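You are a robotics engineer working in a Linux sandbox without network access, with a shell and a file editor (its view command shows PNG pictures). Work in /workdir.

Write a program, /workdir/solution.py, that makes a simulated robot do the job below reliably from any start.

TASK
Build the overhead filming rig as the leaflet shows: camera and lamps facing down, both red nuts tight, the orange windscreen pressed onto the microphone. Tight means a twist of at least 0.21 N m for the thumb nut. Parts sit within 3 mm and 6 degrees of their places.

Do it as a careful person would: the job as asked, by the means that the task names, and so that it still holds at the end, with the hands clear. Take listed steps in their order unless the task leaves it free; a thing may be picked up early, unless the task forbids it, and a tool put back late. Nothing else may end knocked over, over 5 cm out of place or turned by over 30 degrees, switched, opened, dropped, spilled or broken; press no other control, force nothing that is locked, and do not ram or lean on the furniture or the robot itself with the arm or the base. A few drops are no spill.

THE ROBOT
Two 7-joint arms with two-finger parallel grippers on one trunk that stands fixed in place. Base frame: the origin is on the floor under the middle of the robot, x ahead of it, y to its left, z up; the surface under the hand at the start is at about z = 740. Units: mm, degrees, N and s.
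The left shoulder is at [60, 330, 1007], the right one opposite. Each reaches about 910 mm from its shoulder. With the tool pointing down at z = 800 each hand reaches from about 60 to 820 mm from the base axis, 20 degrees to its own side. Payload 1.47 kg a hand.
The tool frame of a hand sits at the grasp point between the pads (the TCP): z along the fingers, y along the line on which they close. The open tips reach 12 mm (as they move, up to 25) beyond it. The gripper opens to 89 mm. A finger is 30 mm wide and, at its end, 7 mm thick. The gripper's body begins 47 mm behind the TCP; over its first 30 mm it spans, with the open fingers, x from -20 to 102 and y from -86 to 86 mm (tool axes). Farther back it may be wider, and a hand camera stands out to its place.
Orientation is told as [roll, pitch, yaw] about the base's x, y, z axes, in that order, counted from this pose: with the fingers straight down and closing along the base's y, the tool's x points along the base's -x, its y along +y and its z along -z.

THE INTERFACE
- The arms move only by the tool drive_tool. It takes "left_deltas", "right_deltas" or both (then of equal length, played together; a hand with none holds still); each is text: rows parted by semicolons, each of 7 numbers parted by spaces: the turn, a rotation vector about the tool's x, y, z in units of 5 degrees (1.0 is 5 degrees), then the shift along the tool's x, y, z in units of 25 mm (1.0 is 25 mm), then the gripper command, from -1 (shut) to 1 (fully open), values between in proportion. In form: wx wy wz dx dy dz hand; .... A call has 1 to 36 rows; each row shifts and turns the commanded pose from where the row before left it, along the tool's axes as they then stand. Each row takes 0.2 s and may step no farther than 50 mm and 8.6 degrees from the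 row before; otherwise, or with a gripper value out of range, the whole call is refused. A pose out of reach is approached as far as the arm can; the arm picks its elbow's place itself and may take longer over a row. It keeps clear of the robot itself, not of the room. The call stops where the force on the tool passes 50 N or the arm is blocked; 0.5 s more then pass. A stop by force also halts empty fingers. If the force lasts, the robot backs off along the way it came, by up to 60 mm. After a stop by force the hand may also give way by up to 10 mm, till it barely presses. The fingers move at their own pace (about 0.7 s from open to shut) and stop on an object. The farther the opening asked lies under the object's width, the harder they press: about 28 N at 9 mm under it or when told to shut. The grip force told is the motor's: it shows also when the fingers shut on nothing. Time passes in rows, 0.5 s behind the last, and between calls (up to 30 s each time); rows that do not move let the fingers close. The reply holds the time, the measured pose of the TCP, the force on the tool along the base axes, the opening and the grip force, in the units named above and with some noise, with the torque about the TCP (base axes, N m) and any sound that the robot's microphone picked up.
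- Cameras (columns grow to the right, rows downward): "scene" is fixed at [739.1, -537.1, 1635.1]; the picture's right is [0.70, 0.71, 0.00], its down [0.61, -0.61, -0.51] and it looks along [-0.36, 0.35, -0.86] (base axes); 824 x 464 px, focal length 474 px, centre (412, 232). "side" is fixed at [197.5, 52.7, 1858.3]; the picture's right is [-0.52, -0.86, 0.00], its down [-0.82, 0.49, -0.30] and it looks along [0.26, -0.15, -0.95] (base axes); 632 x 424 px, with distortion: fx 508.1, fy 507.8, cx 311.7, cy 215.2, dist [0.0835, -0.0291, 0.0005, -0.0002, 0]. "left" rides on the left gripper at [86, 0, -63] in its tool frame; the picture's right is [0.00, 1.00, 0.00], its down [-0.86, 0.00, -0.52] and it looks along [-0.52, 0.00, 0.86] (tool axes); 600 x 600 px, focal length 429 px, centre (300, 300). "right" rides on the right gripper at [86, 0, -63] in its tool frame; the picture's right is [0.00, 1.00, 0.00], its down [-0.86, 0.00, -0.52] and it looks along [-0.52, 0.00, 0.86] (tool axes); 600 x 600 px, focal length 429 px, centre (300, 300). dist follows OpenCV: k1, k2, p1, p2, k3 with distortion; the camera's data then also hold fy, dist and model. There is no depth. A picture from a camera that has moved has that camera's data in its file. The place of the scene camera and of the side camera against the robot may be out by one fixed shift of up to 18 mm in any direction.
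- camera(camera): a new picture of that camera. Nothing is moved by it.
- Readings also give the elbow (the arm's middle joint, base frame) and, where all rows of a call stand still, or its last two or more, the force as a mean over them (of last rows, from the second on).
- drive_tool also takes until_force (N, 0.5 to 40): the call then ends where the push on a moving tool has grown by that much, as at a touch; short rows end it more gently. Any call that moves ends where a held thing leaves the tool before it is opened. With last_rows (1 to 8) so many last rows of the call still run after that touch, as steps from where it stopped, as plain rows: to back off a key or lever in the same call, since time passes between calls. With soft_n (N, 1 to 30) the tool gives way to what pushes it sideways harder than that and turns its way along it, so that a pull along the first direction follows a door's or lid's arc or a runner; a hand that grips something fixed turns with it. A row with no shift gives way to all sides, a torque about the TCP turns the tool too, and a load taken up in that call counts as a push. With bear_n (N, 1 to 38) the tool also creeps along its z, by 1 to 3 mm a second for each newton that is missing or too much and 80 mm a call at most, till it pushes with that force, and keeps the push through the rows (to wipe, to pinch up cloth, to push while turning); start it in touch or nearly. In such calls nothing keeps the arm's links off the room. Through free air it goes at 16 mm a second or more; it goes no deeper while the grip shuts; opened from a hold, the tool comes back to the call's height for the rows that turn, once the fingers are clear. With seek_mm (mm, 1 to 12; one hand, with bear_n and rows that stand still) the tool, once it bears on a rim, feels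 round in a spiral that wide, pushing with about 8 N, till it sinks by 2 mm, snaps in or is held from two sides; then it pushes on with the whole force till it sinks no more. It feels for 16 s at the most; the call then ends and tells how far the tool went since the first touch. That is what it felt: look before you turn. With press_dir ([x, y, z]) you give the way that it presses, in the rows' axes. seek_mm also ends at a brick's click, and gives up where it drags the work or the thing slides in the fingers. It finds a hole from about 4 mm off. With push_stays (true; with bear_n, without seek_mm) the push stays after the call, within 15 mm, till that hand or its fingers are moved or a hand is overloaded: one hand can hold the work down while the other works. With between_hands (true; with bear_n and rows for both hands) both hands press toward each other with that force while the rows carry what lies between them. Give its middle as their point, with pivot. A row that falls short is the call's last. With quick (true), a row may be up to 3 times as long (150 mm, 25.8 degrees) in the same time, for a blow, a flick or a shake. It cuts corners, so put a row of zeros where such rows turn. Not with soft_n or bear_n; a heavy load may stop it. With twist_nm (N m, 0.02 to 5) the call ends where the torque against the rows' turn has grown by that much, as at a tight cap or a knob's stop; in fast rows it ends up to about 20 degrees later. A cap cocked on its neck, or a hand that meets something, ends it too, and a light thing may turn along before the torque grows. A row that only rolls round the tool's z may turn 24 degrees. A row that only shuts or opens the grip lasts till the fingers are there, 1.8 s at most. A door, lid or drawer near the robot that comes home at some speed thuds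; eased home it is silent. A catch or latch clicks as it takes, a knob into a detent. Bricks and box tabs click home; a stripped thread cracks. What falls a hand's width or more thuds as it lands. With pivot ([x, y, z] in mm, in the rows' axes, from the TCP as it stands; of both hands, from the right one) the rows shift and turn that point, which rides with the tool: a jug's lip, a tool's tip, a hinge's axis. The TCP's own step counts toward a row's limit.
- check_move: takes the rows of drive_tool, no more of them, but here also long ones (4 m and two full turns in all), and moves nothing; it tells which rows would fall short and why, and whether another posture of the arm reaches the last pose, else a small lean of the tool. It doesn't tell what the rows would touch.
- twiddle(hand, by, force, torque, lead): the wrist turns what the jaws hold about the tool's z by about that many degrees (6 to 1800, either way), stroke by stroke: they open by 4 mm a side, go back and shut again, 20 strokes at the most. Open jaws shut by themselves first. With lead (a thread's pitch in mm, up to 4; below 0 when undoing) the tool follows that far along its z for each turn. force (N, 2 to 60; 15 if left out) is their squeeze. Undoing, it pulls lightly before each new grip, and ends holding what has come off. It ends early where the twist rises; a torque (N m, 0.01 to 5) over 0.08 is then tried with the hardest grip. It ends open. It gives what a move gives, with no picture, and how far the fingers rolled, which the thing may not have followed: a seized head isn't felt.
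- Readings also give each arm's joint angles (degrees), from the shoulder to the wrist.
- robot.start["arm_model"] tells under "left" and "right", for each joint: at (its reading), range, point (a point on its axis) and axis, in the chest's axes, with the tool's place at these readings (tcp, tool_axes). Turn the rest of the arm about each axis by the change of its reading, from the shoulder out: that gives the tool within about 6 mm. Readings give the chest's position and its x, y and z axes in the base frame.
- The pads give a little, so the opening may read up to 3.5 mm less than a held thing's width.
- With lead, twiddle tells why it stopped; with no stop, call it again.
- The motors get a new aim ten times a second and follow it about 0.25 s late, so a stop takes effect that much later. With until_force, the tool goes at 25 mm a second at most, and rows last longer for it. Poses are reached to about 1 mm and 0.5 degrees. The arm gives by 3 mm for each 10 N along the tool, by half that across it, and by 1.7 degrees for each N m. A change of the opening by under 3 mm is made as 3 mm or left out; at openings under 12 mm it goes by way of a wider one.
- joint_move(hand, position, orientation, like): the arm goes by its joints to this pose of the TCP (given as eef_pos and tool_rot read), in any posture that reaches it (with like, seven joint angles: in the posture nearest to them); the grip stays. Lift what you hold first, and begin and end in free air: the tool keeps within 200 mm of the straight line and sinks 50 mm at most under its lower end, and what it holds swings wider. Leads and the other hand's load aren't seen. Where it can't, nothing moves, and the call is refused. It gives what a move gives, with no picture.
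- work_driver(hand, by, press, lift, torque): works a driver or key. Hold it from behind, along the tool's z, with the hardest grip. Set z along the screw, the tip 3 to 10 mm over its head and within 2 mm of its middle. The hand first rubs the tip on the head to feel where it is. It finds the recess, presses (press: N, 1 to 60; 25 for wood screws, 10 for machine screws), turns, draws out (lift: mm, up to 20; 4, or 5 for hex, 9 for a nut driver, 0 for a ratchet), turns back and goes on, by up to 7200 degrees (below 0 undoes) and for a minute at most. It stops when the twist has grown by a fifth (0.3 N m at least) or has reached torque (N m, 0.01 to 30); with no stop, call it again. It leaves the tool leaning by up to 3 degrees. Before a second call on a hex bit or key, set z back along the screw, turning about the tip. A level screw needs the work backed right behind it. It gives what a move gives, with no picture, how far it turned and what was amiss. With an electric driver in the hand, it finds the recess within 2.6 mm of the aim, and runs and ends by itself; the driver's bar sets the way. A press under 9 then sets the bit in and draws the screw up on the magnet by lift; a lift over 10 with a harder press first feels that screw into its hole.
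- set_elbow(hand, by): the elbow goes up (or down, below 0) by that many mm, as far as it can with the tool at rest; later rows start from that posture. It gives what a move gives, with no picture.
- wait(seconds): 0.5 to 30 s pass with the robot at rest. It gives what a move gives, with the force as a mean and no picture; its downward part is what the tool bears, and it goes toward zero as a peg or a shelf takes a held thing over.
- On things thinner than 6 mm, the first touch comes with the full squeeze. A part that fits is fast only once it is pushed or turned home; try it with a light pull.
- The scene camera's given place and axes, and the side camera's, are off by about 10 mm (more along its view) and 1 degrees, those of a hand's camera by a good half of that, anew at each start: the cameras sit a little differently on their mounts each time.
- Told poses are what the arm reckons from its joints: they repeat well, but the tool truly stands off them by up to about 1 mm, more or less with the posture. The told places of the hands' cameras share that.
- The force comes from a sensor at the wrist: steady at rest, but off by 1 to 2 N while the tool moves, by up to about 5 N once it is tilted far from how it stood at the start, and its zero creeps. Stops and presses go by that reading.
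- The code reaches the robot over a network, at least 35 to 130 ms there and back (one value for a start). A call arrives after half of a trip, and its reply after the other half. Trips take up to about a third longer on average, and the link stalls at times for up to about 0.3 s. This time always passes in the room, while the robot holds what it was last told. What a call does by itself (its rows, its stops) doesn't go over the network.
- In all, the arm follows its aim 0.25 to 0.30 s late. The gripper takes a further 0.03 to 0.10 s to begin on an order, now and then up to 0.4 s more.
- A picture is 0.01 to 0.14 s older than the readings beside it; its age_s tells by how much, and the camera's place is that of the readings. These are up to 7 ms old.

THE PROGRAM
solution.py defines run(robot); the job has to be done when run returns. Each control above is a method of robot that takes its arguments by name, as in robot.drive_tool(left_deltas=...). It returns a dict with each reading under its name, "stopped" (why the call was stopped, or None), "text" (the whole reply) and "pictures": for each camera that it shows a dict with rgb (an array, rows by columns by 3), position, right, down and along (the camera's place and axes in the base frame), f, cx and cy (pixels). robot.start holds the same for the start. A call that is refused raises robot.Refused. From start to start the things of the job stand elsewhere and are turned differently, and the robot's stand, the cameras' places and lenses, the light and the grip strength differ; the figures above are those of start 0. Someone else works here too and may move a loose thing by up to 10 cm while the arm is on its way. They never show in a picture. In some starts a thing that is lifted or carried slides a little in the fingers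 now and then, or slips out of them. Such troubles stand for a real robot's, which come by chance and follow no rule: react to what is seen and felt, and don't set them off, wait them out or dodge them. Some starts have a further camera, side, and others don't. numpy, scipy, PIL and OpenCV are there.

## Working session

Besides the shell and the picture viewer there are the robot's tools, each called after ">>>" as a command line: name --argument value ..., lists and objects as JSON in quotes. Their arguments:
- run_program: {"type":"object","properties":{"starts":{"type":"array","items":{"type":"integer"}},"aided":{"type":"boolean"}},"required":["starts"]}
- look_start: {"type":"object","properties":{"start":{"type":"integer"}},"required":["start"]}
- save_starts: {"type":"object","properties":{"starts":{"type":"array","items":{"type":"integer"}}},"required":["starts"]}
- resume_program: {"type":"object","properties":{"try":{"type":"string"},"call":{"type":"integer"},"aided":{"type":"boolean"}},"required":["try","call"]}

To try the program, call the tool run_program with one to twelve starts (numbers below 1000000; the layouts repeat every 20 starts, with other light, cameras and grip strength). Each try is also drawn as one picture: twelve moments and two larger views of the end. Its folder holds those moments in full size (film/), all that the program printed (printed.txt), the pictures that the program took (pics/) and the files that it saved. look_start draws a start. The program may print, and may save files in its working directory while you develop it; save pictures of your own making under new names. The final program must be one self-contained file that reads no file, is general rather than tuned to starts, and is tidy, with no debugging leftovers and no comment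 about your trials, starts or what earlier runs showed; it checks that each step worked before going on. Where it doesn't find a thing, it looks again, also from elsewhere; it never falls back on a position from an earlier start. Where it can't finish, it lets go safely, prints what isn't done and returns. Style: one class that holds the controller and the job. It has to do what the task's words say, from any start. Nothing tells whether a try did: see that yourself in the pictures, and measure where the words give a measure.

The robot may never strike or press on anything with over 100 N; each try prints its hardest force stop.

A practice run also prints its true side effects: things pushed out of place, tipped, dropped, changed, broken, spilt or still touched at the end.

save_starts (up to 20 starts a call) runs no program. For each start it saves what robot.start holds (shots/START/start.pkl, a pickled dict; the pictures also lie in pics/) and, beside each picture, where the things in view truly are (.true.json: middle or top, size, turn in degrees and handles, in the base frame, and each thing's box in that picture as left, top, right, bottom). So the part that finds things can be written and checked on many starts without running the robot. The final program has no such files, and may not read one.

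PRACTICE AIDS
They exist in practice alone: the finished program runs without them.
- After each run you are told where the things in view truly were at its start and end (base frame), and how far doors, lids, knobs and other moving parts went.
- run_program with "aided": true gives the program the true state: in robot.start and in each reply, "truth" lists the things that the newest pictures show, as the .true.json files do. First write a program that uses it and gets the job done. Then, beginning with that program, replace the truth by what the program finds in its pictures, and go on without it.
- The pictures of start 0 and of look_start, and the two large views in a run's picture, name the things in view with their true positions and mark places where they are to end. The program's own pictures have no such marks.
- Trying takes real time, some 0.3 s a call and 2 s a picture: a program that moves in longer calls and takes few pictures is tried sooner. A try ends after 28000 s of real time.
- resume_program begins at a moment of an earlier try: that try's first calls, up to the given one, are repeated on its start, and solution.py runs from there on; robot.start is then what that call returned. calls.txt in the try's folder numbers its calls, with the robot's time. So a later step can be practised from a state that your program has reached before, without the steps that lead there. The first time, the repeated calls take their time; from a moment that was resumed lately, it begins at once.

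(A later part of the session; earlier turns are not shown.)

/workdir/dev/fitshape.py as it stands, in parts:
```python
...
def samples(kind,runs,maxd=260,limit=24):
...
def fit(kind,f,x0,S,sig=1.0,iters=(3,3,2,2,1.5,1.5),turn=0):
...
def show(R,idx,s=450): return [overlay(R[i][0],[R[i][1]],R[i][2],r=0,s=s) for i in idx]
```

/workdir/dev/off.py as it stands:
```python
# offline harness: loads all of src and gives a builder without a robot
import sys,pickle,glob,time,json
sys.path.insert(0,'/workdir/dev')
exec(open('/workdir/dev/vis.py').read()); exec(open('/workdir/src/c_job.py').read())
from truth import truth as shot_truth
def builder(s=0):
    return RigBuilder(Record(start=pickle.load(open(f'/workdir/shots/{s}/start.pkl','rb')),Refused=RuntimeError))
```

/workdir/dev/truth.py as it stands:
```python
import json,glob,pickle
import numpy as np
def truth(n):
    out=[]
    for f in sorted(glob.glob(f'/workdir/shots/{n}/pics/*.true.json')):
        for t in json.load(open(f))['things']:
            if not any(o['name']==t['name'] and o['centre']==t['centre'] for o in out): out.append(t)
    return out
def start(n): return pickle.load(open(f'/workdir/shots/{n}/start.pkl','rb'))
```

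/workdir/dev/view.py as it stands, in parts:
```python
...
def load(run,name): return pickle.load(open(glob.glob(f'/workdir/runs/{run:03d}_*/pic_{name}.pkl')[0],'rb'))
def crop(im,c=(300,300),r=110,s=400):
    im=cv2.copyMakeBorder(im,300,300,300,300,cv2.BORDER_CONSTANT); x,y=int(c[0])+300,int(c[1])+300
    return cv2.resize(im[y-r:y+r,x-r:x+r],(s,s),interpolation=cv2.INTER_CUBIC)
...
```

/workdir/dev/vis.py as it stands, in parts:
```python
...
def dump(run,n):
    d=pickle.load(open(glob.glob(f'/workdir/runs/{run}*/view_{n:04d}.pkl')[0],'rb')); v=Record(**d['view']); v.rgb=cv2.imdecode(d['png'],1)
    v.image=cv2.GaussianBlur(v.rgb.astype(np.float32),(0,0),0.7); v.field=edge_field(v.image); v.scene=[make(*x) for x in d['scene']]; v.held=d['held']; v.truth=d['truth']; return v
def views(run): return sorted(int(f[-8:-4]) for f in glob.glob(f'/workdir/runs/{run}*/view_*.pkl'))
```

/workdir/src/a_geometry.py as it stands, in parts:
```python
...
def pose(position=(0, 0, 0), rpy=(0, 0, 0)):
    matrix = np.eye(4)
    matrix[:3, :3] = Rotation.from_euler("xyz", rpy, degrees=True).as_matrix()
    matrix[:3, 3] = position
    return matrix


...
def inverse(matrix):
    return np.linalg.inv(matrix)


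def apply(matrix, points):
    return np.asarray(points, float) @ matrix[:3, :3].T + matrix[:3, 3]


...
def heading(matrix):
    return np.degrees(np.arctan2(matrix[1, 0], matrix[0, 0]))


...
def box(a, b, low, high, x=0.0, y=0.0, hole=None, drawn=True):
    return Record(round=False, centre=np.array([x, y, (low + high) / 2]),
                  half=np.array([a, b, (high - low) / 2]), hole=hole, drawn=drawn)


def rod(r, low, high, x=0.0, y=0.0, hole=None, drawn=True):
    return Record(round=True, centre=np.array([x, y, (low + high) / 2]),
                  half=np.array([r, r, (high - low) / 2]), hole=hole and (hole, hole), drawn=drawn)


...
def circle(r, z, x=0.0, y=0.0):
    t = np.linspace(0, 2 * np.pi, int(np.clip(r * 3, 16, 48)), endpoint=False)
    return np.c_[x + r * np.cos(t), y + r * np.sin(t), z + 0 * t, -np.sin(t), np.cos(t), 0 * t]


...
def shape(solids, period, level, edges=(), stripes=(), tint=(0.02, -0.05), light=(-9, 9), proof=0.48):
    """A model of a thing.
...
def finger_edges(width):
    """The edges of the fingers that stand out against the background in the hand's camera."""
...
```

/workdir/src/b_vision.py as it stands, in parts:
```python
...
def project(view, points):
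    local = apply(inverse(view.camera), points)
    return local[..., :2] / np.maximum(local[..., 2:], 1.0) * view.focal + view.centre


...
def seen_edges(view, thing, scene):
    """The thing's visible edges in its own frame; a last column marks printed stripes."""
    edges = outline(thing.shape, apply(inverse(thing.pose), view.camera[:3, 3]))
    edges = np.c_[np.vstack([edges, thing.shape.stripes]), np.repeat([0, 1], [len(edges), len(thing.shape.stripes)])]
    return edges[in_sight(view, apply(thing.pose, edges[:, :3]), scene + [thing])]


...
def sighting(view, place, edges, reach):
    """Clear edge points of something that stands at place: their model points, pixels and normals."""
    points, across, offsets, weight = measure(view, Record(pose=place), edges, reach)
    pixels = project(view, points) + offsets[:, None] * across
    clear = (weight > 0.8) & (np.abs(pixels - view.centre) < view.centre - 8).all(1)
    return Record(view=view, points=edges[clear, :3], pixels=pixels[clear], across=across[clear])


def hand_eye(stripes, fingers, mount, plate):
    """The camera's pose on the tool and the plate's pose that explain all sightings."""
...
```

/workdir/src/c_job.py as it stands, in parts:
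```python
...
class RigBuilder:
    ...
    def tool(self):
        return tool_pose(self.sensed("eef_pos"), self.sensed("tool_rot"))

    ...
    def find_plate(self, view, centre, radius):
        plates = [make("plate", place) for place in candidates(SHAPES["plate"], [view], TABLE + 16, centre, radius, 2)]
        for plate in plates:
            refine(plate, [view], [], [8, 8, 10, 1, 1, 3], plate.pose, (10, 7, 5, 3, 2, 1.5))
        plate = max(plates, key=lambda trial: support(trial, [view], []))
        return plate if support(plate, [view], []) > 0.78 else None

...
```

```bash
cd /workdir && dev/ls 024_start2 190 | head -75
```

```text
mount d[-5.4 -0.5  1.4] r[-0.5  0.7  1.2] plate [573.5 115.8 755.7] [ 0.   0.  80.9]
spot frame tray [0.2, 0.13, 0.37, 0.24] ['[565.  433.9 739.9] [  0.   -0.  -92.7]'] 1.8s
spot bridge [0.58, 0.58, 0.56] ['[567.1 498.7 756. ] [ -2.9   0.4 177.7]'] 0.7s
spot post [0.41, 0.44, 0.41, 0.44, 0.11, 0.08, 0.09, 0.1] [] 1.6s
spot microphone [0.37, 0.12, 0.19, 0.14, 0.24] ['[580.3 349.2 745.2] [  0.   -0.  -92.7]'] 1.5s
spot windscreen [0.48, 0.31, 0.25, 0.28] ['[533.  415.6 745.1] [-0. -0.  0.]'] 1.2s
spot nut [0.61, 0.59, 0.21, 0.24, 0.38, 0.46] ['[449.3 424.3 746.5] [-0.  0.  0.]', '[446.9 357.4 746.5] [-0. -0.  0.]'] 1.2s
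spot post [0.44, 0.38, 0.44, 0.24, 0.09, 0.15, 0.07, 0.07] [] 1.7s
spot post [0.47, 0.52, 0.51, 0.45, 0.17, 0.06, 0.1, 0.06] ['[674.7 409.5 742.9] [  0.    0.  -93.7]'] 1.8s
mount d[5.8 2.4 4.8] r[-0.1  0.4  0.3] plate [573.8 115.2 755.8] [ 0.   0.  82.6]
spot camera tray [0.45, 0.31, 0.8, 0.53] ['[ 557.9 -206.2  739.3] [ -0.   -0.  -90.8]'] 2.4s
spot recorder [0.74, 0.47, 0.74] ['[ 604.9 -282.3  743.2] [-0.   0.  -0.5]'] 2.2s
spot diffuser [0.74, 0.75] ['[ 554.1 -131.2  743.4] [-0.  0.  0.]', '[ 552.9 -206.2  743.4] [ 0. -0. -0.]'] 1.8s
spot lamp [0.66, 0.52, 0.72, 0.23, 0.7] ['[ 657.4 -207.9  745.1] [-0. -0.  0.]', '[ 658.2 -133.6  746.4] [ 0. -0. -0.]'] 2.2s
spot camera [0.68, 0.29, 0.28, 0.25, 0.22, 0.22] ['[ 453.5 -149.4  743. ] [ 0.  -0.  89.2]'] 2.5s
spot battery [0.69, 0.39, 0.55, 0.55] ['[ 451.7 -264.8  742.8] [ 0.  -0.  88.2]'] 1.9s
== checkpoint 62 survey
PLAN microphone left w 12 tilt 0 0.3s
track microphone True [0.1, 0.69] [585.  352.  744.7] [  0.7  -0.6 102.3] moved [ 4.7  2.7 -0.5] [ 0.7 -0.6  0. ] vs truth [0.5 1.7 0.7] tilt 0
hold microphone 0.29 0.38 d[-0.3 -0.3 -0.8] r[ 0.5  0.  -0.1] vs truth [0.5 1.9 0.1] tilt 2
hold microphone 0.47 0.56 d[ 0.8  0.2 -2. ] r[0.6 0.9 0.3] vs truth [ 0.6  3.4 -1. ] tilt 1
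track plate True [0.42, 0.91] [570.7 118.  758.2] [ 0. -0. 81.] moved [-3.1  2.8  2.4] [ 0.  -0.  -1.6] vs truth [-3.3  3.   2.2] tilt 0
SHORT microphone -3.6
held 14.2 s
track microphone True [0.13, 0.64] [656.6 208.5 755.5] [ 0.8 -0.2 96. ] moved [0.9 2.1 0.8] [ 1.2 -0.2  0. ] vs truth [ 1.2  2.4 -0.5] tilt 0
== checkpoint 87 microphone
PLAN recorder right w 20 tilt 0 0.1s
track recorder True [0.62, 0.67] [ 604.3 -281.9  743.8] [ -0.3  -0.  179. ] moved [-0.6  0.4  0.7] [-0.3 -0.  -0.5] vs truth [-0.7 -0.1 -0.2] tilt 0
hold recorder 0.62 0.63 d[0.1 0.1 0.3] r[ 0.1 -0.4  0.1] vs truth [ 0.2 -0.4 -0.6] tilt 0
hold recorder 0.6 0.61 d[-0.1  0.3  0.1] r[0.3 0.4 0.2] vs truth [0.  0.2 0.2] tilt 1
track plate True [0.21, 0.91] [573.6 115.2 756.2] [ 0.  -0.  82.6] moved [ 2.9 -2.8 -2. ] [ 0.  -0.   1.6] vs truth [-0.4  0.2  0.2] tilt 0
SHORT recorder -0.5
held 15.9 s
track recorder True [0.44, 0.53] [630.7  12.2 755.8] [ -0.   -0.1 -97.7] moved [-0.4 -0.1  0. ] [-0.  -0.2 -0.3] vs truth [-0.3  0.3 -0.2] tilt 0
== checkpoint 113 recorder
PLAN windscreen left w 28 tilt 0 0.3s
track windscreen True [0.08, 0.75] [536.  416.9 744.4] [  0.9   0.4 120. ] moved [ 3.1  1.4 -0.6] [0.9 0.4 0. ] vs truth [1.2 2.2 0.6] tilt 0
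hold windscreen 0.08 0.21 d[ 9.3 -0.5 -9. ] r[ 0.  -9.1 -0. ] vs truth [-3.5  7.  -9. ] tilt 1
hold windscreen 0.18 0.18 d[0.1 0.  0.1] r[0.  0.1 0. ] vs truth [-0.5  5.9 -9.6] tilt 9
track plate True [0.36, 0.82] [571.3 118.4 758.4] [ 0. -0. 81.] moved [-2.2  3.2  2.2] [ 0.  -0.  -1.6] vs truth [-2.7  3.4  2.4] tilt 0
track microphone True [0.18, 0.53] [656.2 207.8 755.5] [ 0.4 -0.2 95.9] moved [-1.1 -1.  -0.1] [-0.4  0.  -0. ] vs truth [ 0.5  1.7 -0.5] tilt 0
SHORT windscreen 5.8
hold windscreen 0.12 0.27 d[ 1.3 -0.8 -1.4] r[-0.1 -1.2 -0. ] vs truth [  0.3   9.2 -11.9] tilt 6
SHORT windscreen 4.4
SHORT windscreen 4.0
hold windscreen 0.21 0.3 d[-0.9 -0.5  2.5] r[ 0.1 -3.1 -0.1] vs truth [ 0.9  7.7 -9.8] tilt 7
track plate True [0.83, 0.83] [571.3 118.2 758.8] [ 0. -0. 81.] moved [-0.  -0.2  0.4] [ 0. -0. -0.] vs truth [-2.7  3.2  2.8] tilt 0
track microphone True [0.57, 0.61] [656.2 207.  755.8] [ 0.5  0.1 95.9] moved [ 0.  -0.7 -0.1] [ 0.1  0.3 -0. ] vs truth [ 0.5  1.1 -0.2] tilt 0
SHORT windscreen 5.1
hold windscreen 0.24 0.29 d[-0.   0.   1.4] r[ 0.2 -4.6  0. ] vs truth [ 0.9  6.9 -9.5] tilt 8
SHORT windscreen 6.5
SHORT windscreen 6.3
hold windscreen 0.31 0.45 d[-3.1 -0.6  8.9] r[-0.1 -1.5  0.3] vs truth [ 0.7  2.9 -1.3] tilt 3
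track plate True [0.9, 0.91] [571.1 118.7 757.9] [ 0.  -0.  80.9] moved [-0.2  0.5 -0.9] [-0.   0.  -0.1] vs truth [-2.9  3.7  1.9] tilt 0
track microphone True [0.54, 0.57] [656.2 206.  754.9] [ 0.1  0.8 95.8] moved [-0.  -1.3 -0. ] [-0.3  0.6 -0. ] vs truth [ 0.2  1.5 -1.1] tilt 0
SHORT windscreen 0.5
held 77.5 s
track windscreen True [0.46, 0.62] [656.9 206.3 820. ] [  0.5   0.9 110.7] moved [-1.3 -0.1  1.6] [ 0.5 -0.1 -0. ] vs truth [1.  1.7 0.2] tilt 0
== checkpoint 162 windscreen
PLAN post left w 20 tilt 0 0.0s
track post True [0.19, 0.64] [676.4 414.1 743.7] [  1.    0.6 -92.8] moved [1.7 4.5 0.8] [1.  0.6 0.9] vs truth [-0.2 -0.8 -0.3] tilt 0
hold post 0.23 0.44 d[-4.5 -1.8 -6.7] r[-0.2  3.5 -0. ] vs truth [-0.8 -1.2 -7.1] tilt 0
hold post 0.27 0.53 d[6.8 0.9 4. ] r[ 0.6 -2.3 -0.2] vs truth [-4.6  2.  -3.1] tilt 4
track plate True [0.63, 0.92] [569.9 114.2 758.4] [ 0.   0.  81.2] moved [-1.2 -4.5  0.5] [0.  0.  0.3] vs truth [-4.1 -0.8  2.4] tilt 0
SHORT post 6.9
hold post 0.6 0.64 d[1.6 0.6 0.9] r[ 0.3 -1.2 -0. ] vs truth [-3.5  2.2 -2.9] tilt 4
SHORT post 7.8
SHORT post 0.8
held 28.0 s
track post True [0.14, 0.7] [561.8 242.8 757.9] [  0.9  -1.  170.9] moved [ 0.4 -1.  -1.3] [ 1.4  0.1 -0.9] vs truth [-1.5  0.9  1.9] tilt 0
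== checkpoint 192 post
Traceback (most recent call last):
  File "solution.py", line 1234, in run
    try: experiment(d)
         ~~~~~~~~~~^^^
```

```bash
cd /workdir && grep -h "^mount" runs/024_start*/log.txt; for s in 1 2 3 4 5 6 7 10; do python3 - <<EOF
import pickle,glob
for f in sorted(glob.glob('/workdir/runs/024_start$s/view_*.pkl'))[:1]:
    d=pickle.load(open(f,'rb')); print($s,[ (t['centre'],t['yaw']) for t in d['truth'] if 'plate' in t['name']])
EOF
done; dev/lg 024_start2 | head -24 | cut -c1-200
```

```text
mount d[1.1 1.3 6.4] r[-0.2 -0.  -1.1] plate [535.8 109.8 754.3] [ 0.   0.  -5.5]
mount d[-1.4  0.5  5.5] r[-0.5  0.1  0.2] plate [534.2 109.7 756. ] [ 0.   0.  -6.2]
mount d[-1.5 -1.8 -3.8] r[ 0.3 -0.1 -0.2] plate [624.5 114.7 756. ] [   0.     0.  -178.8]
mount d[-0.2 -4.2 -3.5] r[-0.4 -0.1 -0.3] plate [623.3 115.5 756.1] [   0.     0.  -178.7]
mount d[-5.4 -0.5  1.4] r[-0.5  0.7  1.2] plate [573.5 115.8 755.7] [ 0.   0.  80.9]
mount d[5.8 2.4 4.8] r[-0.1  0.4  0.3] plate [573.8 115.2 755.8] [ 0.   0.  82.6]
mount d[-2.   6.  -1.2] r[-0.  -0.6  0.3] plate [633.9  73.9 756.8] [   0.     0.  -177.7]
mount d[ 9.  -6.1  5.6] r[ 0.5  0.4 -0.2] plate [633.4  74.4 755.9] [   0.     0.  -177.6]
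mount d[-6.3  0.4  1.9] r[-0.1 -0.1  0.1] plate [450.8 -70.7 756.4] [  0.    0.  -11.2]
mount d[ -6.7   4.8 -12.1] r[ 0.2 -0.2 -0.2] plate [451.  -70.8 756. ] [  0.    0.  -11.2]
mount d[ 0.7  4.4 -1.8] r[ 0.5  0.1 -0.1] plate [500.2  27.1 755.9] [  0.    0.  -97.2]
mount d[-1.1 -4.1  6.2] r[ 0.3 -0.7 -0.6] plate [500.2  26.5 756.1] [  0.    0.  -97.2]
mount d[ 0.3 -0.1 -6.1] r[0.6 0.  0.1] plate [542.6 -91.6 755.8] [0.  0.  0.6]
mount d[-4.6  6.4 -0.5] r[ 0.9  0.4 -0.3] plate [543.5 -90.6 756.3] [0.  0.  0.7]
mount d[ 3.6 -1.7 -9.4] r[ 0.1  0.5 -0.6] plate [448.1  49.6 756. ] [  0.    0.  -91.1]
mount d[3.8 2.5 1. ] r[-0.4 -0.3  0.3] plate [448.3  49.7 756.3] [  0.    0.  -91.1]
1 [([535.0, 110.0, 764.0], -6.0)]
2 [([574.0, 115.0, 764.0], 83.0)]
3 [([633.0, 75.0, 764.0], -178.0)]
4 [([451.0, -71.0, 764.0], -11.0)]
5 [([501.0, 27.0, 764.0], -97.0)]
6 [([543.0, -91.0, 764.0], 1.0)]
7 [([448.0, 49.0, 764.0], -91.0)]
10 [([624.0, 115.0, 764.0], -179.0)]
  #1 t2.4 l drive9  p[418.8, 196.2, 1120.2] [0.1, 0.0, 0.0] e[-0.1 -0.3  0.2] F[-0.2, 0.0, 0.0] T[0.0, -0.03, 0.0] w88.7 J[38, -18, -14, 109, -4, 88, -155]
  #2 t4.0 r drive5  p[431.8, -166.1, 1119.5] [0.0, -0.1, 0.0] e[-0.5 -0.1 -0.5] F[-0.2, 0.4, -0.5] T[-0.06, -0.04, 0.0] w88.7 J[85, -22, -48, 105, -16, 90, -141]
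  #3 t7.3 r joint  p[369.8, -399.8, 1120.4] [-0.1, 0.1, 179.8] e[-0.2  0.2  0.4] F[-0.2, 0.5, 0.3] T[-0.06, -0.02, 0.0] w88.7 J[-11, -29, 0, 119, 0, 90, -12]
  #4 t10.8 l joint  p[370.3, 400.1, 1120.5] [0.1, 0.1, 179.9] e[0.3 0.1 0.5] F[-0.2, 0.1, 0.2] T[-0.01, -0.02, -0.01] w88.7 J[-10, -29, -1, 119, 0, 90, -12]
  #5 t12.6 l joint  p[499.1, 58.7, 1129.4] [0.6, 34.2, 148.7] e[ 0.   0.2 -0.2] F[-0.3, 3.3, -0.6] T[-0.45, -0.09, -0.22] w88.7 J[30, -17, 1, 121, 1, 41, 0]
  #7 picture
  #8 t17.7 l joint  p[560.1, 199.0, 993.7] [-2.2, 40.7, 86.3] e[ 0.3  0.  -0.2] F[-0.3, 3.2, -0.3] T[-0.4, -0.05, 0.03] w88.7 J[-1, 7, 0, 110, 43, 70, -112]
  #10 picture
  #11 t22.3 l joint  p[600.3, 101.7, 1016.4] [0.0, 13.1, 157.3] e[-0.  -0.1 -0.6] F[-0.3, 1.4, -0.5] T[-0.21, -0.04, -0.04] w88.7 J[21, 11, 1, 98, 0, 56, 0]
  #13 picture
  #14 t26.9 l joint  p[500.3, 63.0, 993.3] [2.3, 40.9, -132.5] e[-0.2  0.  -0.6] F[-0.5, 0.5, -0.4] T[-0.03, -0.07, -0.06] w88.7 J[45, 7, 2, 111, -44, 70, 113]
  #16 picture
mount d[-5.4 -0.5  1.4] r[-0.5  0.7  1.2] plate [573.5 115.8 755.7] [ 0.   0.  80.9]
  #17 t31.3 l joint  p[440.5, 455.3, 1107.6] [1.5, 26.4, -158.7] e[ 0.2 -0.4  0.5] F[-0.2, 1.3, -0.3] T[-0.16, -0.05, -0.08] w88.7 J[-18, -35, 0, 135, 0, 53, 2]
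  #19 picture
  #20 t33.4 l joint  p[457.0, 498.1, 1105.2] [6.1, 29.6, -150.9] e[0.4 0.1 0.4] F[-0.4, 1.5, -0.6] T[-0.18, -0.1, -0.11] w88.7 J[-24, -31, 0, 134, 4, 46, 0]
  #22 picture
  #23 t35.9 l joint  p[571.2, 385.3, 1106.3] [-11.1, 27.1, -179.7] e[ 0.1 -1.2 -0.2] F[-0.3, 1.4, -0.4] T[-0.18, -0.07, -0.1] w88.7 J[-3, -13, 0, 118, -13, 48, 6]
  #25 picture
spot frame tray [0.2, 0.13, 0.37, 0.24] ['[565.  433.9 739.9] [  0.   -0.  -92.7]'] 1.8s
spot bridge [0.58, 0.58, 0.56] ['[567.1 498.7 756. ] [ -2.9   0.4 177.7]'] 0.7s
spot post [0.41, 0.44, 0.41, 0.44, 0.11, 0.08, 0.09, 0.1] [] 1.6s
spot microphone [0.37, 0.12, 0.19, 0.14, 0.24] ['[580.3 349.2 745.2] [  0.   -0.  -92.7]'] 1.5s
spot windscreen [0.48, 0.31, 0.25, 0.28] ['[533.  415.6 745.1] [-0. -0.  0.]'] 1.2s
```

```bash
cd /workdir && cat > dev/t1.py <<'EOF'
exec(open('/workdir/dev/off.py').read())
def calib(run,ns,show=False):
    V=[dump(run,n) for n in ns]
    mount0=inverse(V[0].tool)@V[0].camera
    T=[t for t in V[0].truth if 'plate' in t['name']][0]
    b=builder(); stripes=[]
    c=np.array(T['centre'])
    for v in V:
        plate=b.find_plate(v,c,40); e=seen_edges(v,plate,[]); stripes.append(sighting(v,plate.pose,e[e[:,6]>0],1.5))
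    mount,place,m=hand_eye(stripes,[],mount0,plate.pose)
    def rep(tag):
        D=inverse(mount0)@mount; print(run,tag,D[:3,3],Rotation.from_matrix(D[:3,:3]).as_rotvec(degrees=True),place[:3,3],round(heading(place),2),T['centre'],T['yaw'],round(m,3),[len(s.points) for s in stripes])
    rep('plate only')
    for reach in (5,2):
        fingers=[]
        for v in V:
            v.camera,edges=v.tool@mount,finger_edges(v.width); fingers.append(sighting(v,v.tool,np.c_[edges,np.zeros(len(edges))],reach))
        mount,place,m=hand_eye(stripes,fingers,mount,place); rep(f'fingers {[len(f.points) for f in fingers]}')
    ims=[]
    for v,f in zip(V,fingers):
        v.camera=v.tool@mount; im=gam(v.rgb).copy(); im=cv2.resize(im,None,fx=2,fy=2,interpolation=cv2.INTER_CUBIC)
        for u in project(v,apply(v.tool,finger_edges(v.width)[:,:3])): cv2.circle(im,(int((u[0]*2+.5)*16),int((u[1]*2+.5)*16)),20,(255,0,255),-1,cv2.LINE_AA,4)
        for u in f.pixels: cv2.circle(im,(int((u[0]*2+.5)*16),int((u[1]*2+.5)*16)),20,(0,255,0),-1,cv2.LINE_AA,4)
        ims.append(im[440:1000])
    return ims
ims=calib('024_start2',[10,13,16]); calib('024_start1',views('024_start1')[1:4])
cv2.imwrite('/workdir/v/out.png',np.vstack(ims)[...,::-1])
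EOF
python3 dev/t1.py
```

```text
024_start2 plate only [-6.2  -0.9   1.51] [-0.55  0.84  0.61] [573.49 115.92 755.62] 81.52 [574.0, 115.0, 764.0] 83.0 0.105 [112, 112, 112]
024_start2 fingers [4, 14, 4] [-5.37 -0.46  1.23] [-0.48  0.71  1.32] [573.47 115.81 755.79] 80.81 [574.0, 115.0, 764.0] 83.0 0.115 [112, 112, 112]
024_start2 fingers [3, 10, 4] [-5.43 -0.32  1.42] [-0.46  0.72  1.38] [573.46 115.79 755.67] 80.74 [574.0, 115.0, 764.0] 83.0 0.104 [112, 112, 112]
024_start1 plate only [-3.17 -2.63 -3.47] [ 0.23  0.01 -0.04] [625.58 114.68 755.93] -178.94 [624.0, 115.0, 764.0] -179.0 0.034 [112, 112, 112]
024_start1 fingers [17, 13, 13] [-1.26 -2.05 -3.86] [ 0.26 -0.22 -0.19] [625.12 115.19 756.33] -178.79 [624.0, 115.0, 764.0] -179.0 0.066 [112, 112, 112]
024_start1 fingers [42, 48, 48] [-1.11 -1.98 -3.8 ] [ 0.26 -0.25 -0.17] [625.13 115.25 756.27] -178.81 [624.0, 115.0, 764.0] -179.0 0.082 [112, 112, 112]
```

View /workdir/v/out.png

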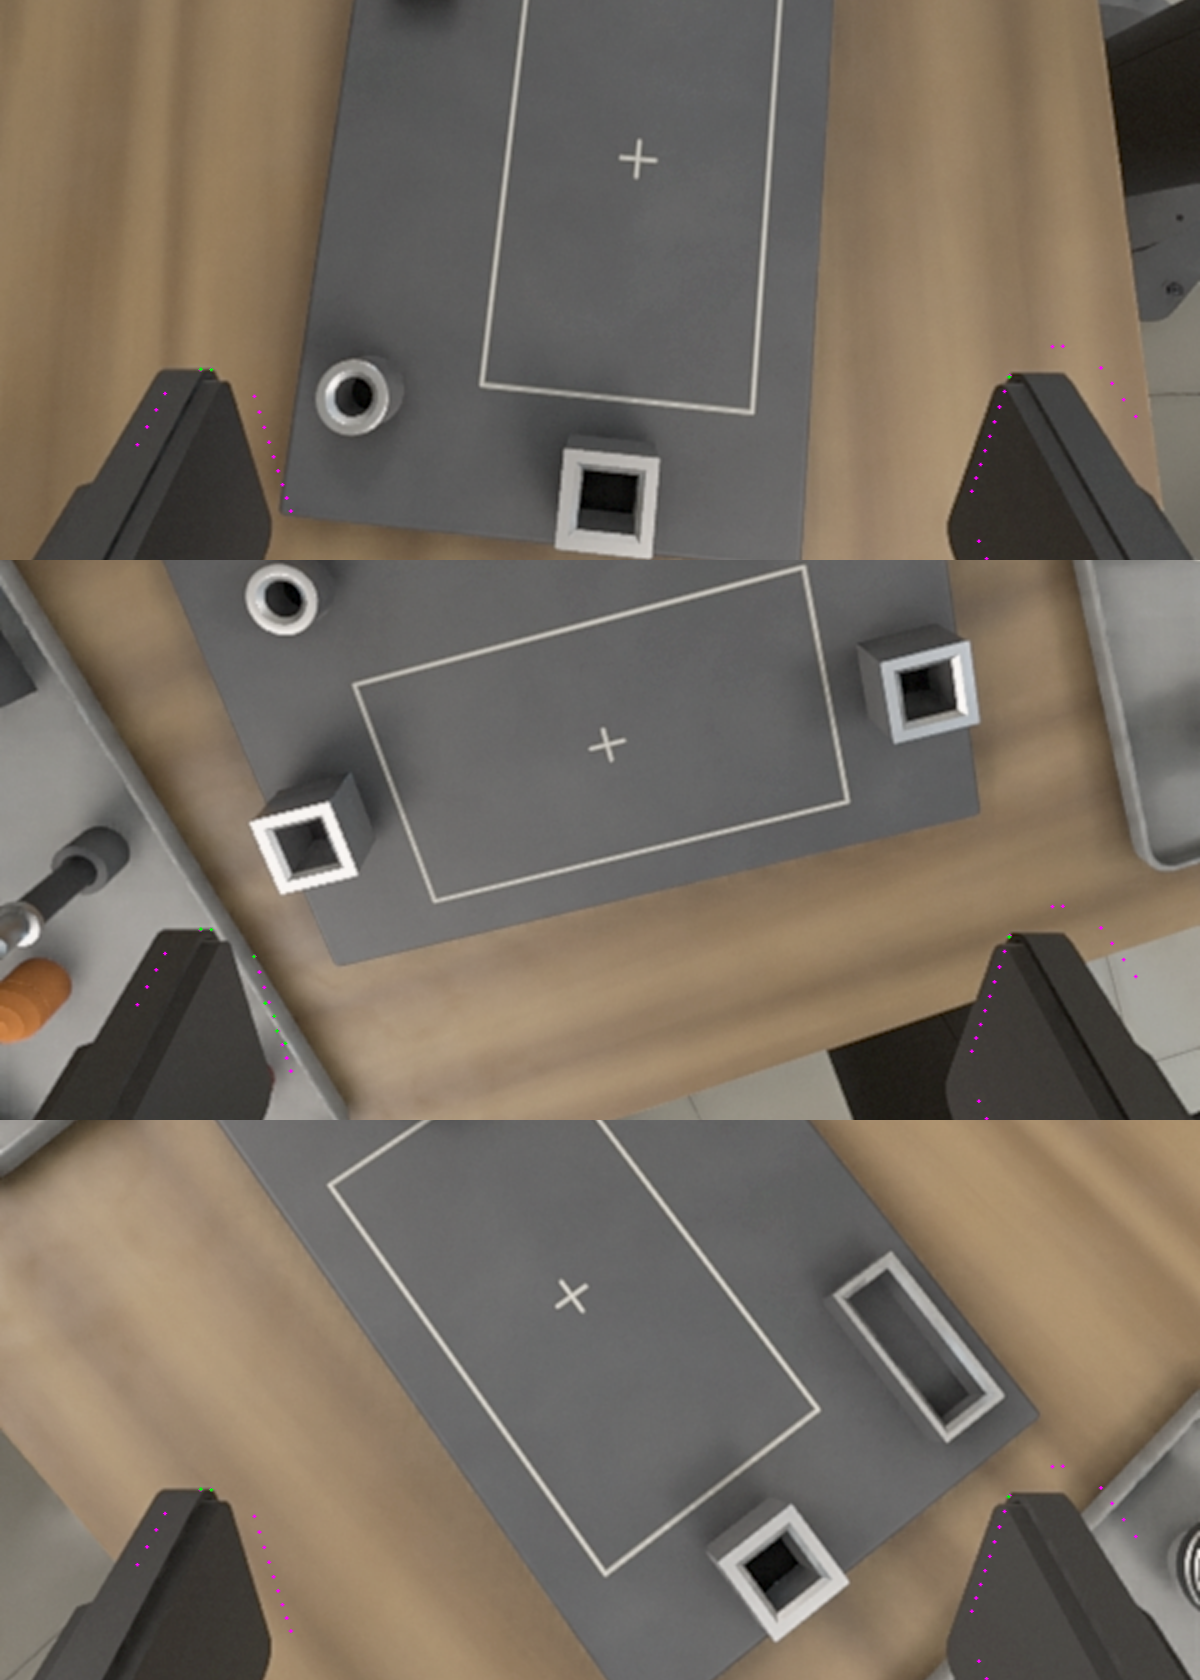

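```bash
cd /workdir && cat > dev/t2.py <<'EOF'
import pickle,glob,numpy as np
for s in (1,6,7,10):
    last={}
    for f in sorted(glob.glob(f'/workdir/runs/024_start{s}/view_*.pkl'))[-3:]:
        for t in pickle.load(open(f,'rb'))['truth']: last[t['name'],round(t['centre'][0]/30),round(t['centre'][1]/30)]=t
    print(s,[(t['name'].split()[-1][:5],t['centre'][2]) for t in last.values() if t['centre'][2]>775])
for s,name in ((3,'windscreen'),(5,'diffuser')):
    prev=None
    for f in sorted(glob.glob(f'/workdir/runs/024_start{s}/view_*.pkl')):
        T=[(t['centre'],t['yaw']) for t in pickle.load(open(f,'rb'))['truth'] if name in t['name']]
        if T: print(s,f[-8:-4],T) if T!=prev else print(f[-8:-4],end=' ')
        prev=T or prev
print(pickle.load(open(f,'rb'))['truth'][:2], sorted({t['name'] for f in glob.glob('/workdir/runs/024_start5/view_00[0-6]*.pkl') for t in pickle.load(open(f,'rb'))['truth']}))
EOF
python3 dev/t2.py; ls runs/024_start1 | grep -v -E "view_|state_"; cat runs/024_start1/printed.txt | head -20
```

```text
1 [('bridg', 924.0), ('post', 845.0), ('diffu', 920.0), ('lamp', 937.0), ('post', 845.0), ('diffu', 920.0), ('lamp', 937.0), ('camer', 933.0), ('batte', 799.0), ('recor', 782.0), ('micro', 796.0), ('nut', 932.0), ('nut', 932.0), ('winds', 837.0), ('batte', 998.0), ('batte', 957.0)]
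6 [('bridg', 924.0), ('post', 845.0), ('diffu', 920.0), ('lamp', 937.0), ('post', 845.0), ('diffu', 920.0), ('lamp', 937.0), ('camer', 933.0), ('batte', 1000.0), ('recor', 782.0), ('micro', 796.0), ('nut', 932.0), ('nut', 932.0), ('winds', 837.0), ('batte', 957.0)]
7 [('bridg', 925.0), ('post', 845.0), ('diffu', 921.0), ('lamp', 937.0), ('post', 845.0), ('diffu', 921.0), ('lamp', 937.0), ('camer', 933.0), ('batte', 957.0), ('recor', 782.0), ('micro', 796.0), ('nut', 933.0), ('nut', 932.0), ('winds', 837.0)]
10 [('bridg', 924.0), ('post', 845.0), ('diffu', 920.0), ('lamp', 937.0), ('post', 845.0), ('diffu', 920.0), ('lamp', 937.0), ('camer', 933.0), ('batte', 800.0), ('recor', 782.0), ('micro', 796.0), ('nut', 932.0), ('nut', 932.0), ('winds', 837.0), ('batte', 1001.0), ('batte', 957.0)]
3 0007 [([402.0, 344.0, 761.0], -91.0)]
0010 0013 0016 0019 0022 0025 0029 0032 0035 0038 0041 0044 0049 0058 0062 0070 0074 0083 0087 0093 0098 3 0104 [([474.0, 324.0, 761.0], -90.0)]
5 0007 [([495.0, -235.0, 756.0], -87.0), ([499.0, -309.0, 756.0], -87.0)]
0010 0013 0016 0019 0022 0025 0029 0032 0035 0038 0041 0044 0049 0058 0062 0070 0075 0084 0088 0096 0101 0110 0114 0122 0127 0136 0139 0147 0152 0161 0164 0172 0177 0186 0190 0198 0203 0212 0216 0275 0281 0290 0294 0353 5 0358 [([552.0, -271.0, 756.0], -90.0), ([499.0, -309.0, 756.0], -87.0)]
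[{'name': 'filming plate', 'centre': [501.0, 27.0, 764.0], 'size': [300.0, 200.0, 48.0], 'yaw': -97.0, 'tilt': 0, 'foot_top_z': [740.0, 788.0]}, {'name': 'camera bridge', 'centre': [526.0, 24.0, 924.0], 'size': [286.0, 54.0, 17.0], 'yaw': 83.0, 'tilt': 0, 'foot_top_z': [916.0, 933.0]}] ['camera battery', 'camera bridge', 'camera tray', 'filming plate', 'frame tray', 'lamp diffuser', 'microphone', 'microphone windscreen', 'puck lamp', 'sound recorder', 'square post', 'thumb nut', 'video camera']
calls.txt
film
film.png
log.txt
pics
printed.txt
solution.py
```

```bash
cd /workdir && cat > dev/t3.py <<'EOF'
exec(open('/workdir/dev/fitshape.py').read())
runs=['024_start1/','024_start6','024_start7','024_start10']
runs[0]='024_start1/../024_start1'
S=samples('camera',['024_start6','024_start7','024_start10'],200,18)
def cam(r,h1,a,b,h2,c,d,h3,e,f): return shape([rod(r,0,h1),box(a,b,h1,h2),box(c,d,h2,h3,hole=(e,f))],180,h3)
R=fit('camera',cam,[12.5,12,29.8,19.8,30,21.4,10.4,42,18.5,7.5],S)
ims=show(R,[0,3,4,7,9,12],400)
S=samples('battery',['024_start6','024_start7','024_start10'],200,18)
def bat(a,b,h): return shape([box(a,b,0,h)],180,h)
R=fit('battery',bat,[16.9,5.9,29.7],S)
ims+=show(R,[0,2,5],400)
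cv2.imwrite('/workdir/v/out.png',np.vstack([np.hstack(ims[i:i+3]) for i in (0,3,6)])[...,::-1])
EOF
python3 dev/t3.py
```

```text
camera 18 [60.0, 40.0, 42.0] {'r': 12.51, 'h1': 13.2, 'a': 29.72, 'b': 20.01, 'h2': 29.81, 'c': 21.41, 'd': 10.49, 'h3': 42.17, 'e': 18.74, 'f': 7.9} 
  support [0.72 0.82 0.71 0.76 0.79 0.71 0.65 0.64 0.76 0.81 0.65 0.6  0.71 0.69 0.73 0.77 0.78 0.74] err [0.05 0.17 0.02] [0.32 0.37 0.17]
battery 14 [34.0, 12.0, 30.0] {'a': 16.45, 'b': 6.03, 'h': 30.07} 
  support [0.72 0.61 0.59 0.42 0.77 0.79 0.52 0.61 0.65 0.73 0.8  0.63 0.54 0.8 ] err [0.01 0.23 0.05] [0.3 0.3 0.1]
```

View /workdir/v/out.png

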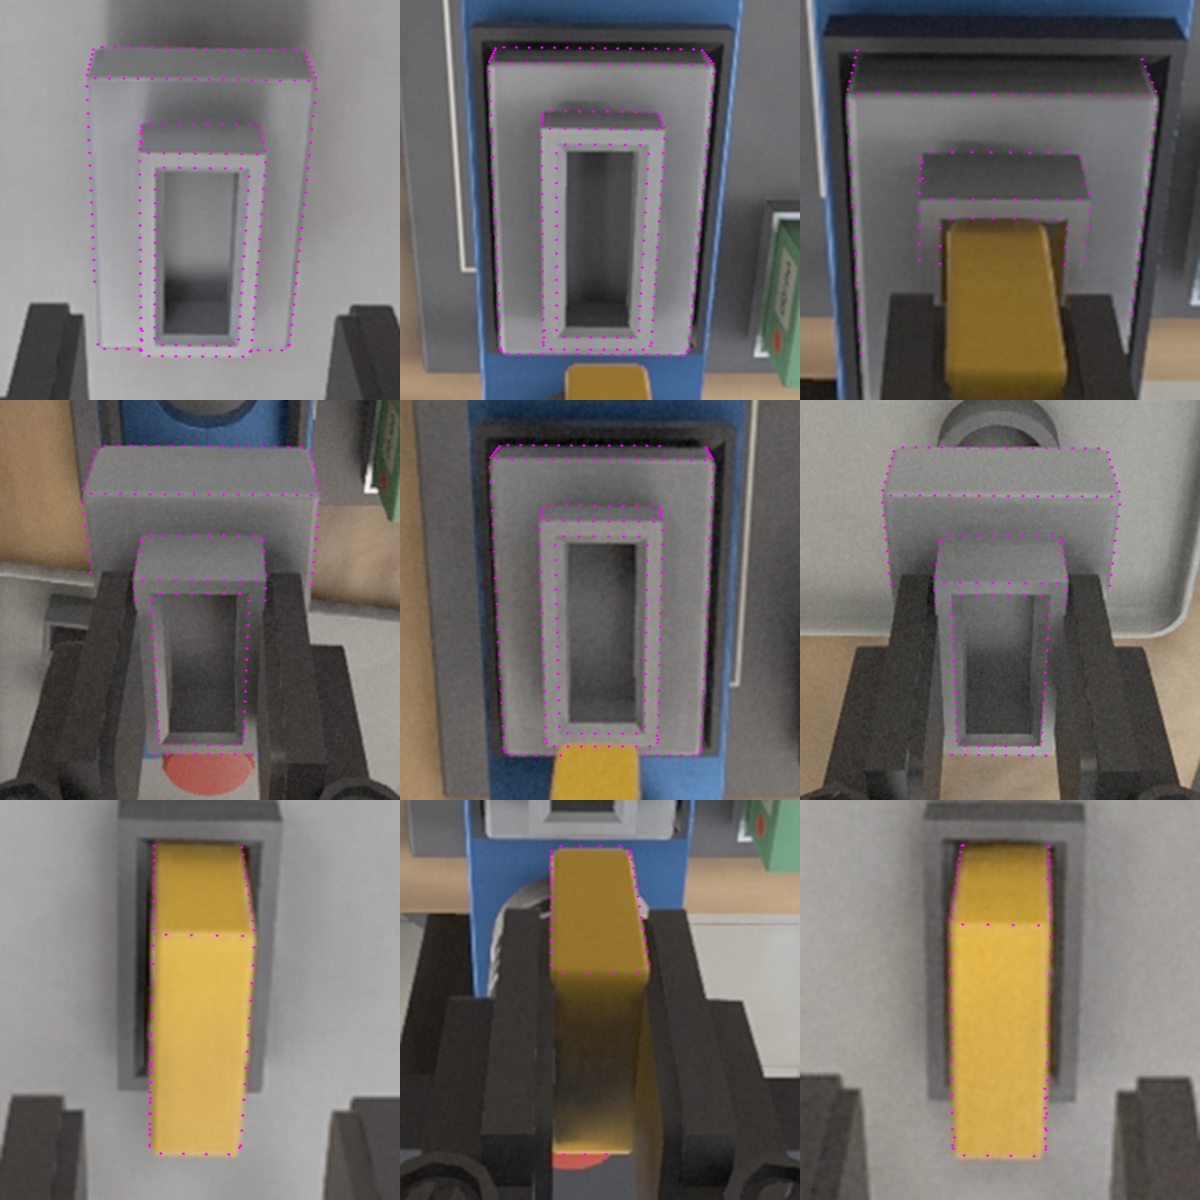

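```bash
cd /workdir && ls v | head -50; ls runs/00*/pics | head -60; ls start0 start0/pics
```

```text
a.png
b.png
leaf.png
leaf_all.png
out.png
scenes0.png
scenes1.png
runs/002_start0/pics:
000_left.json
000_left.png
000_right.json
000_right.png
000_scene.json
000_scene.png
000_side.json
000_side.png
002_right.json
002_right.png
004_right.json
004_right.png
006_right.json
006_right.png
009_right.json
009_right.png
011_right.json
011_right.png
013_right.json
013_right.png
016_right.json
016_right.png
018_right.json
018_right.png
020_right.json
020_right.png
022_right.json
022_right.png
025_right.json
025_right.png
027_right.json
027_right.png
029_right.json
029_right.png
031_right.json
031_right.png

runs/003_start0/pics:
000_left.json
000_left.png
000_right.json
000_right.png
000_scene.json
000_scene.png
000_side.json
000_side.png
003_right.json
003_right.png
006_right.json
006_right.png
008_right.json
008_right.png
011_right.json
011_right.png
013_right.json
013_right.png
016_right.json
016_right.png
018_right.json
start0:
pics

start0/pics:
000_left.json
000_left.png
000_right.json
000_right.png
000_scene.json
000_scene.png
000_side.json
000_side.png
```

View /workdir/v/leaf_all.png

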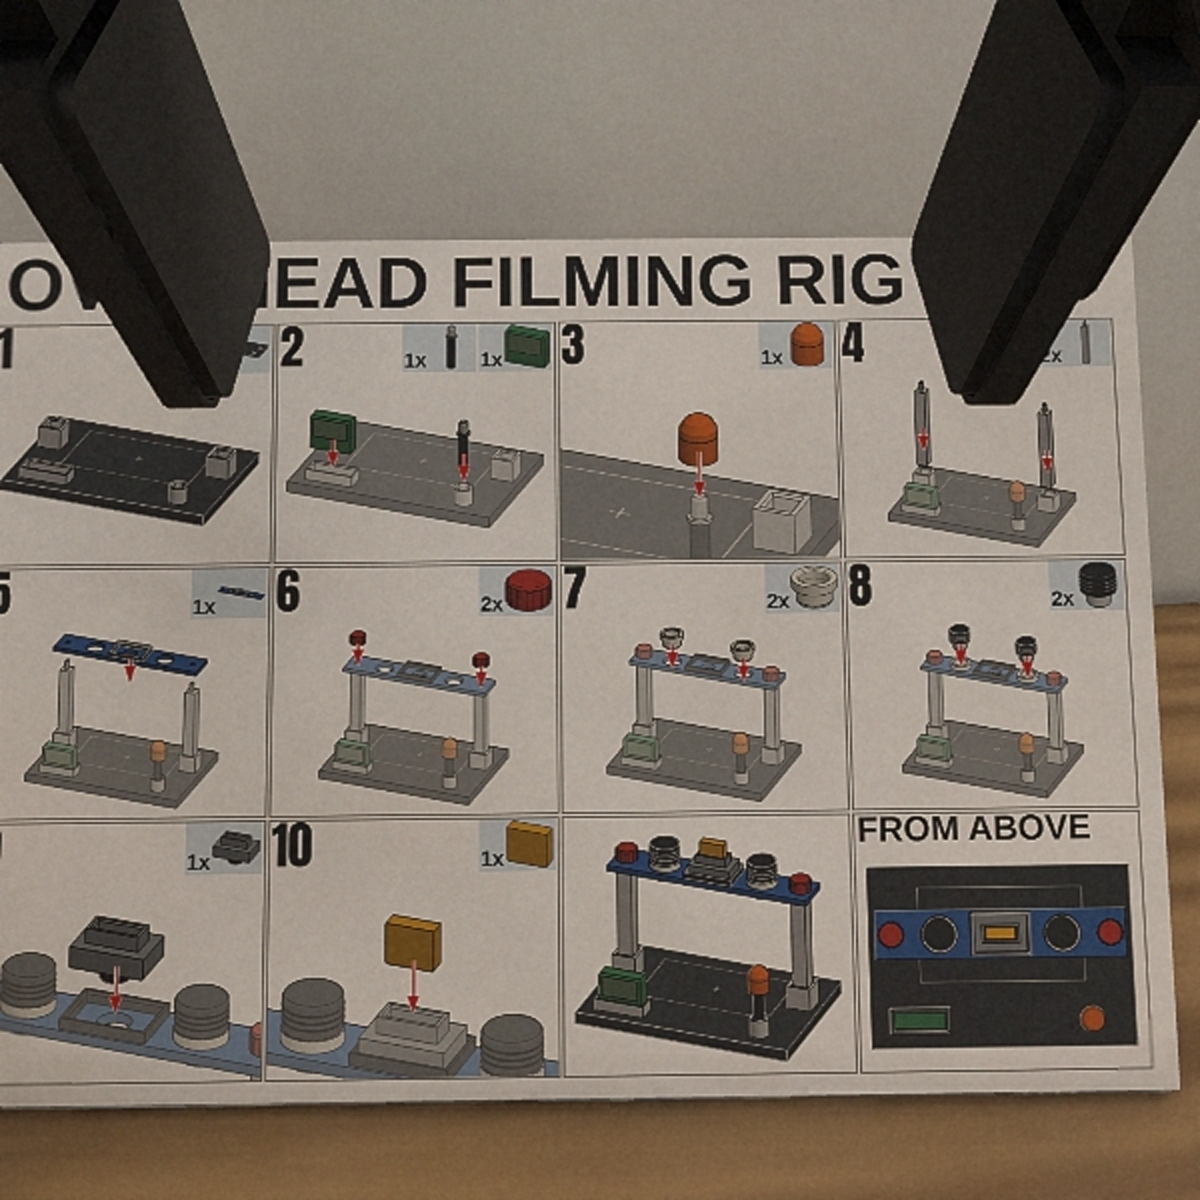

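```bash
cd /workdir && cat > dev/t4.py <<'EOF'
exec(open('/workdir/dev/fitshape.py').read())
out={1:[],-1:[]}
for r in ['024_start6','024_start7','024_start10','024_start5']:
  for n in views(r):
    d=pickle.load(open(glob.glob(f'/workdir/runs/{r}*/view_{n:04d}.pkl')[0],'rb'))
    for T in d['truth']:
        if 'recorder' in T['name']:
            P=pose(T['centre'],(0,0,T['yaw'])); e=apply(inverse(P),d['view']['camera'][:3,3]); loc=apply(inverse(d['view']['camera']),T['centre'])
            if loc[2]>30 and np.abs(loc[:2]/loc[2]).max()<.6 and (not d['held'] or d['held'][0]!='recorder'): out[int(np.sign(e[1]))].append((abs(e[1])/np.linalg.norm(e)**3,r,n,T))
rows=[]
for k in out:
    ims=[]
    for _,r,n,T in sorted(out[k],key=lambda x:-x[0])[:5]:
        v=dump(r,n); c=project(v,np.array(T['centre'])); ims.append(crop(gam(v.rgb),np.round(c),int(50*429/np.linalg.norm(v.camera[:3,3]-T['centre'])),260)); print(k,r,n,T['centre'],T['yaw'])
    rows.append(np.hstack(ims))
cv2.imwrite('/workdir/v/out.png',np.vstack(rows)[...,::-1])
EOF
python3 dev/t4.py
```

```text
1 024_start10 135 [717.0, 186.0, 782.0] 1.0
1 024_start6 352 [449.0, -162.0, 782.0] 1.0
1 024_start10 126 [717.0, 186.0, 782.0] 1.0
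1 024_start6 396 [449.0, -162.0, 782.0] 1.0
1 024_start6 506 [449.0, -162.0, 782.0] 1.0
-1 024_start7 199 [380.0, 146.0, 782.0] 89.0
-1 024_start7 393 [380.0, 146.0, 782.0] 89.0
-1 024_start10 199 [717.0, 186.0, 782.0] 1.0
-1 024_start5 139 [444.0, 131.0, 782.0] 83.0
-1 024_start5 198 [444.0, 131.0, 782.0] 83.0
```

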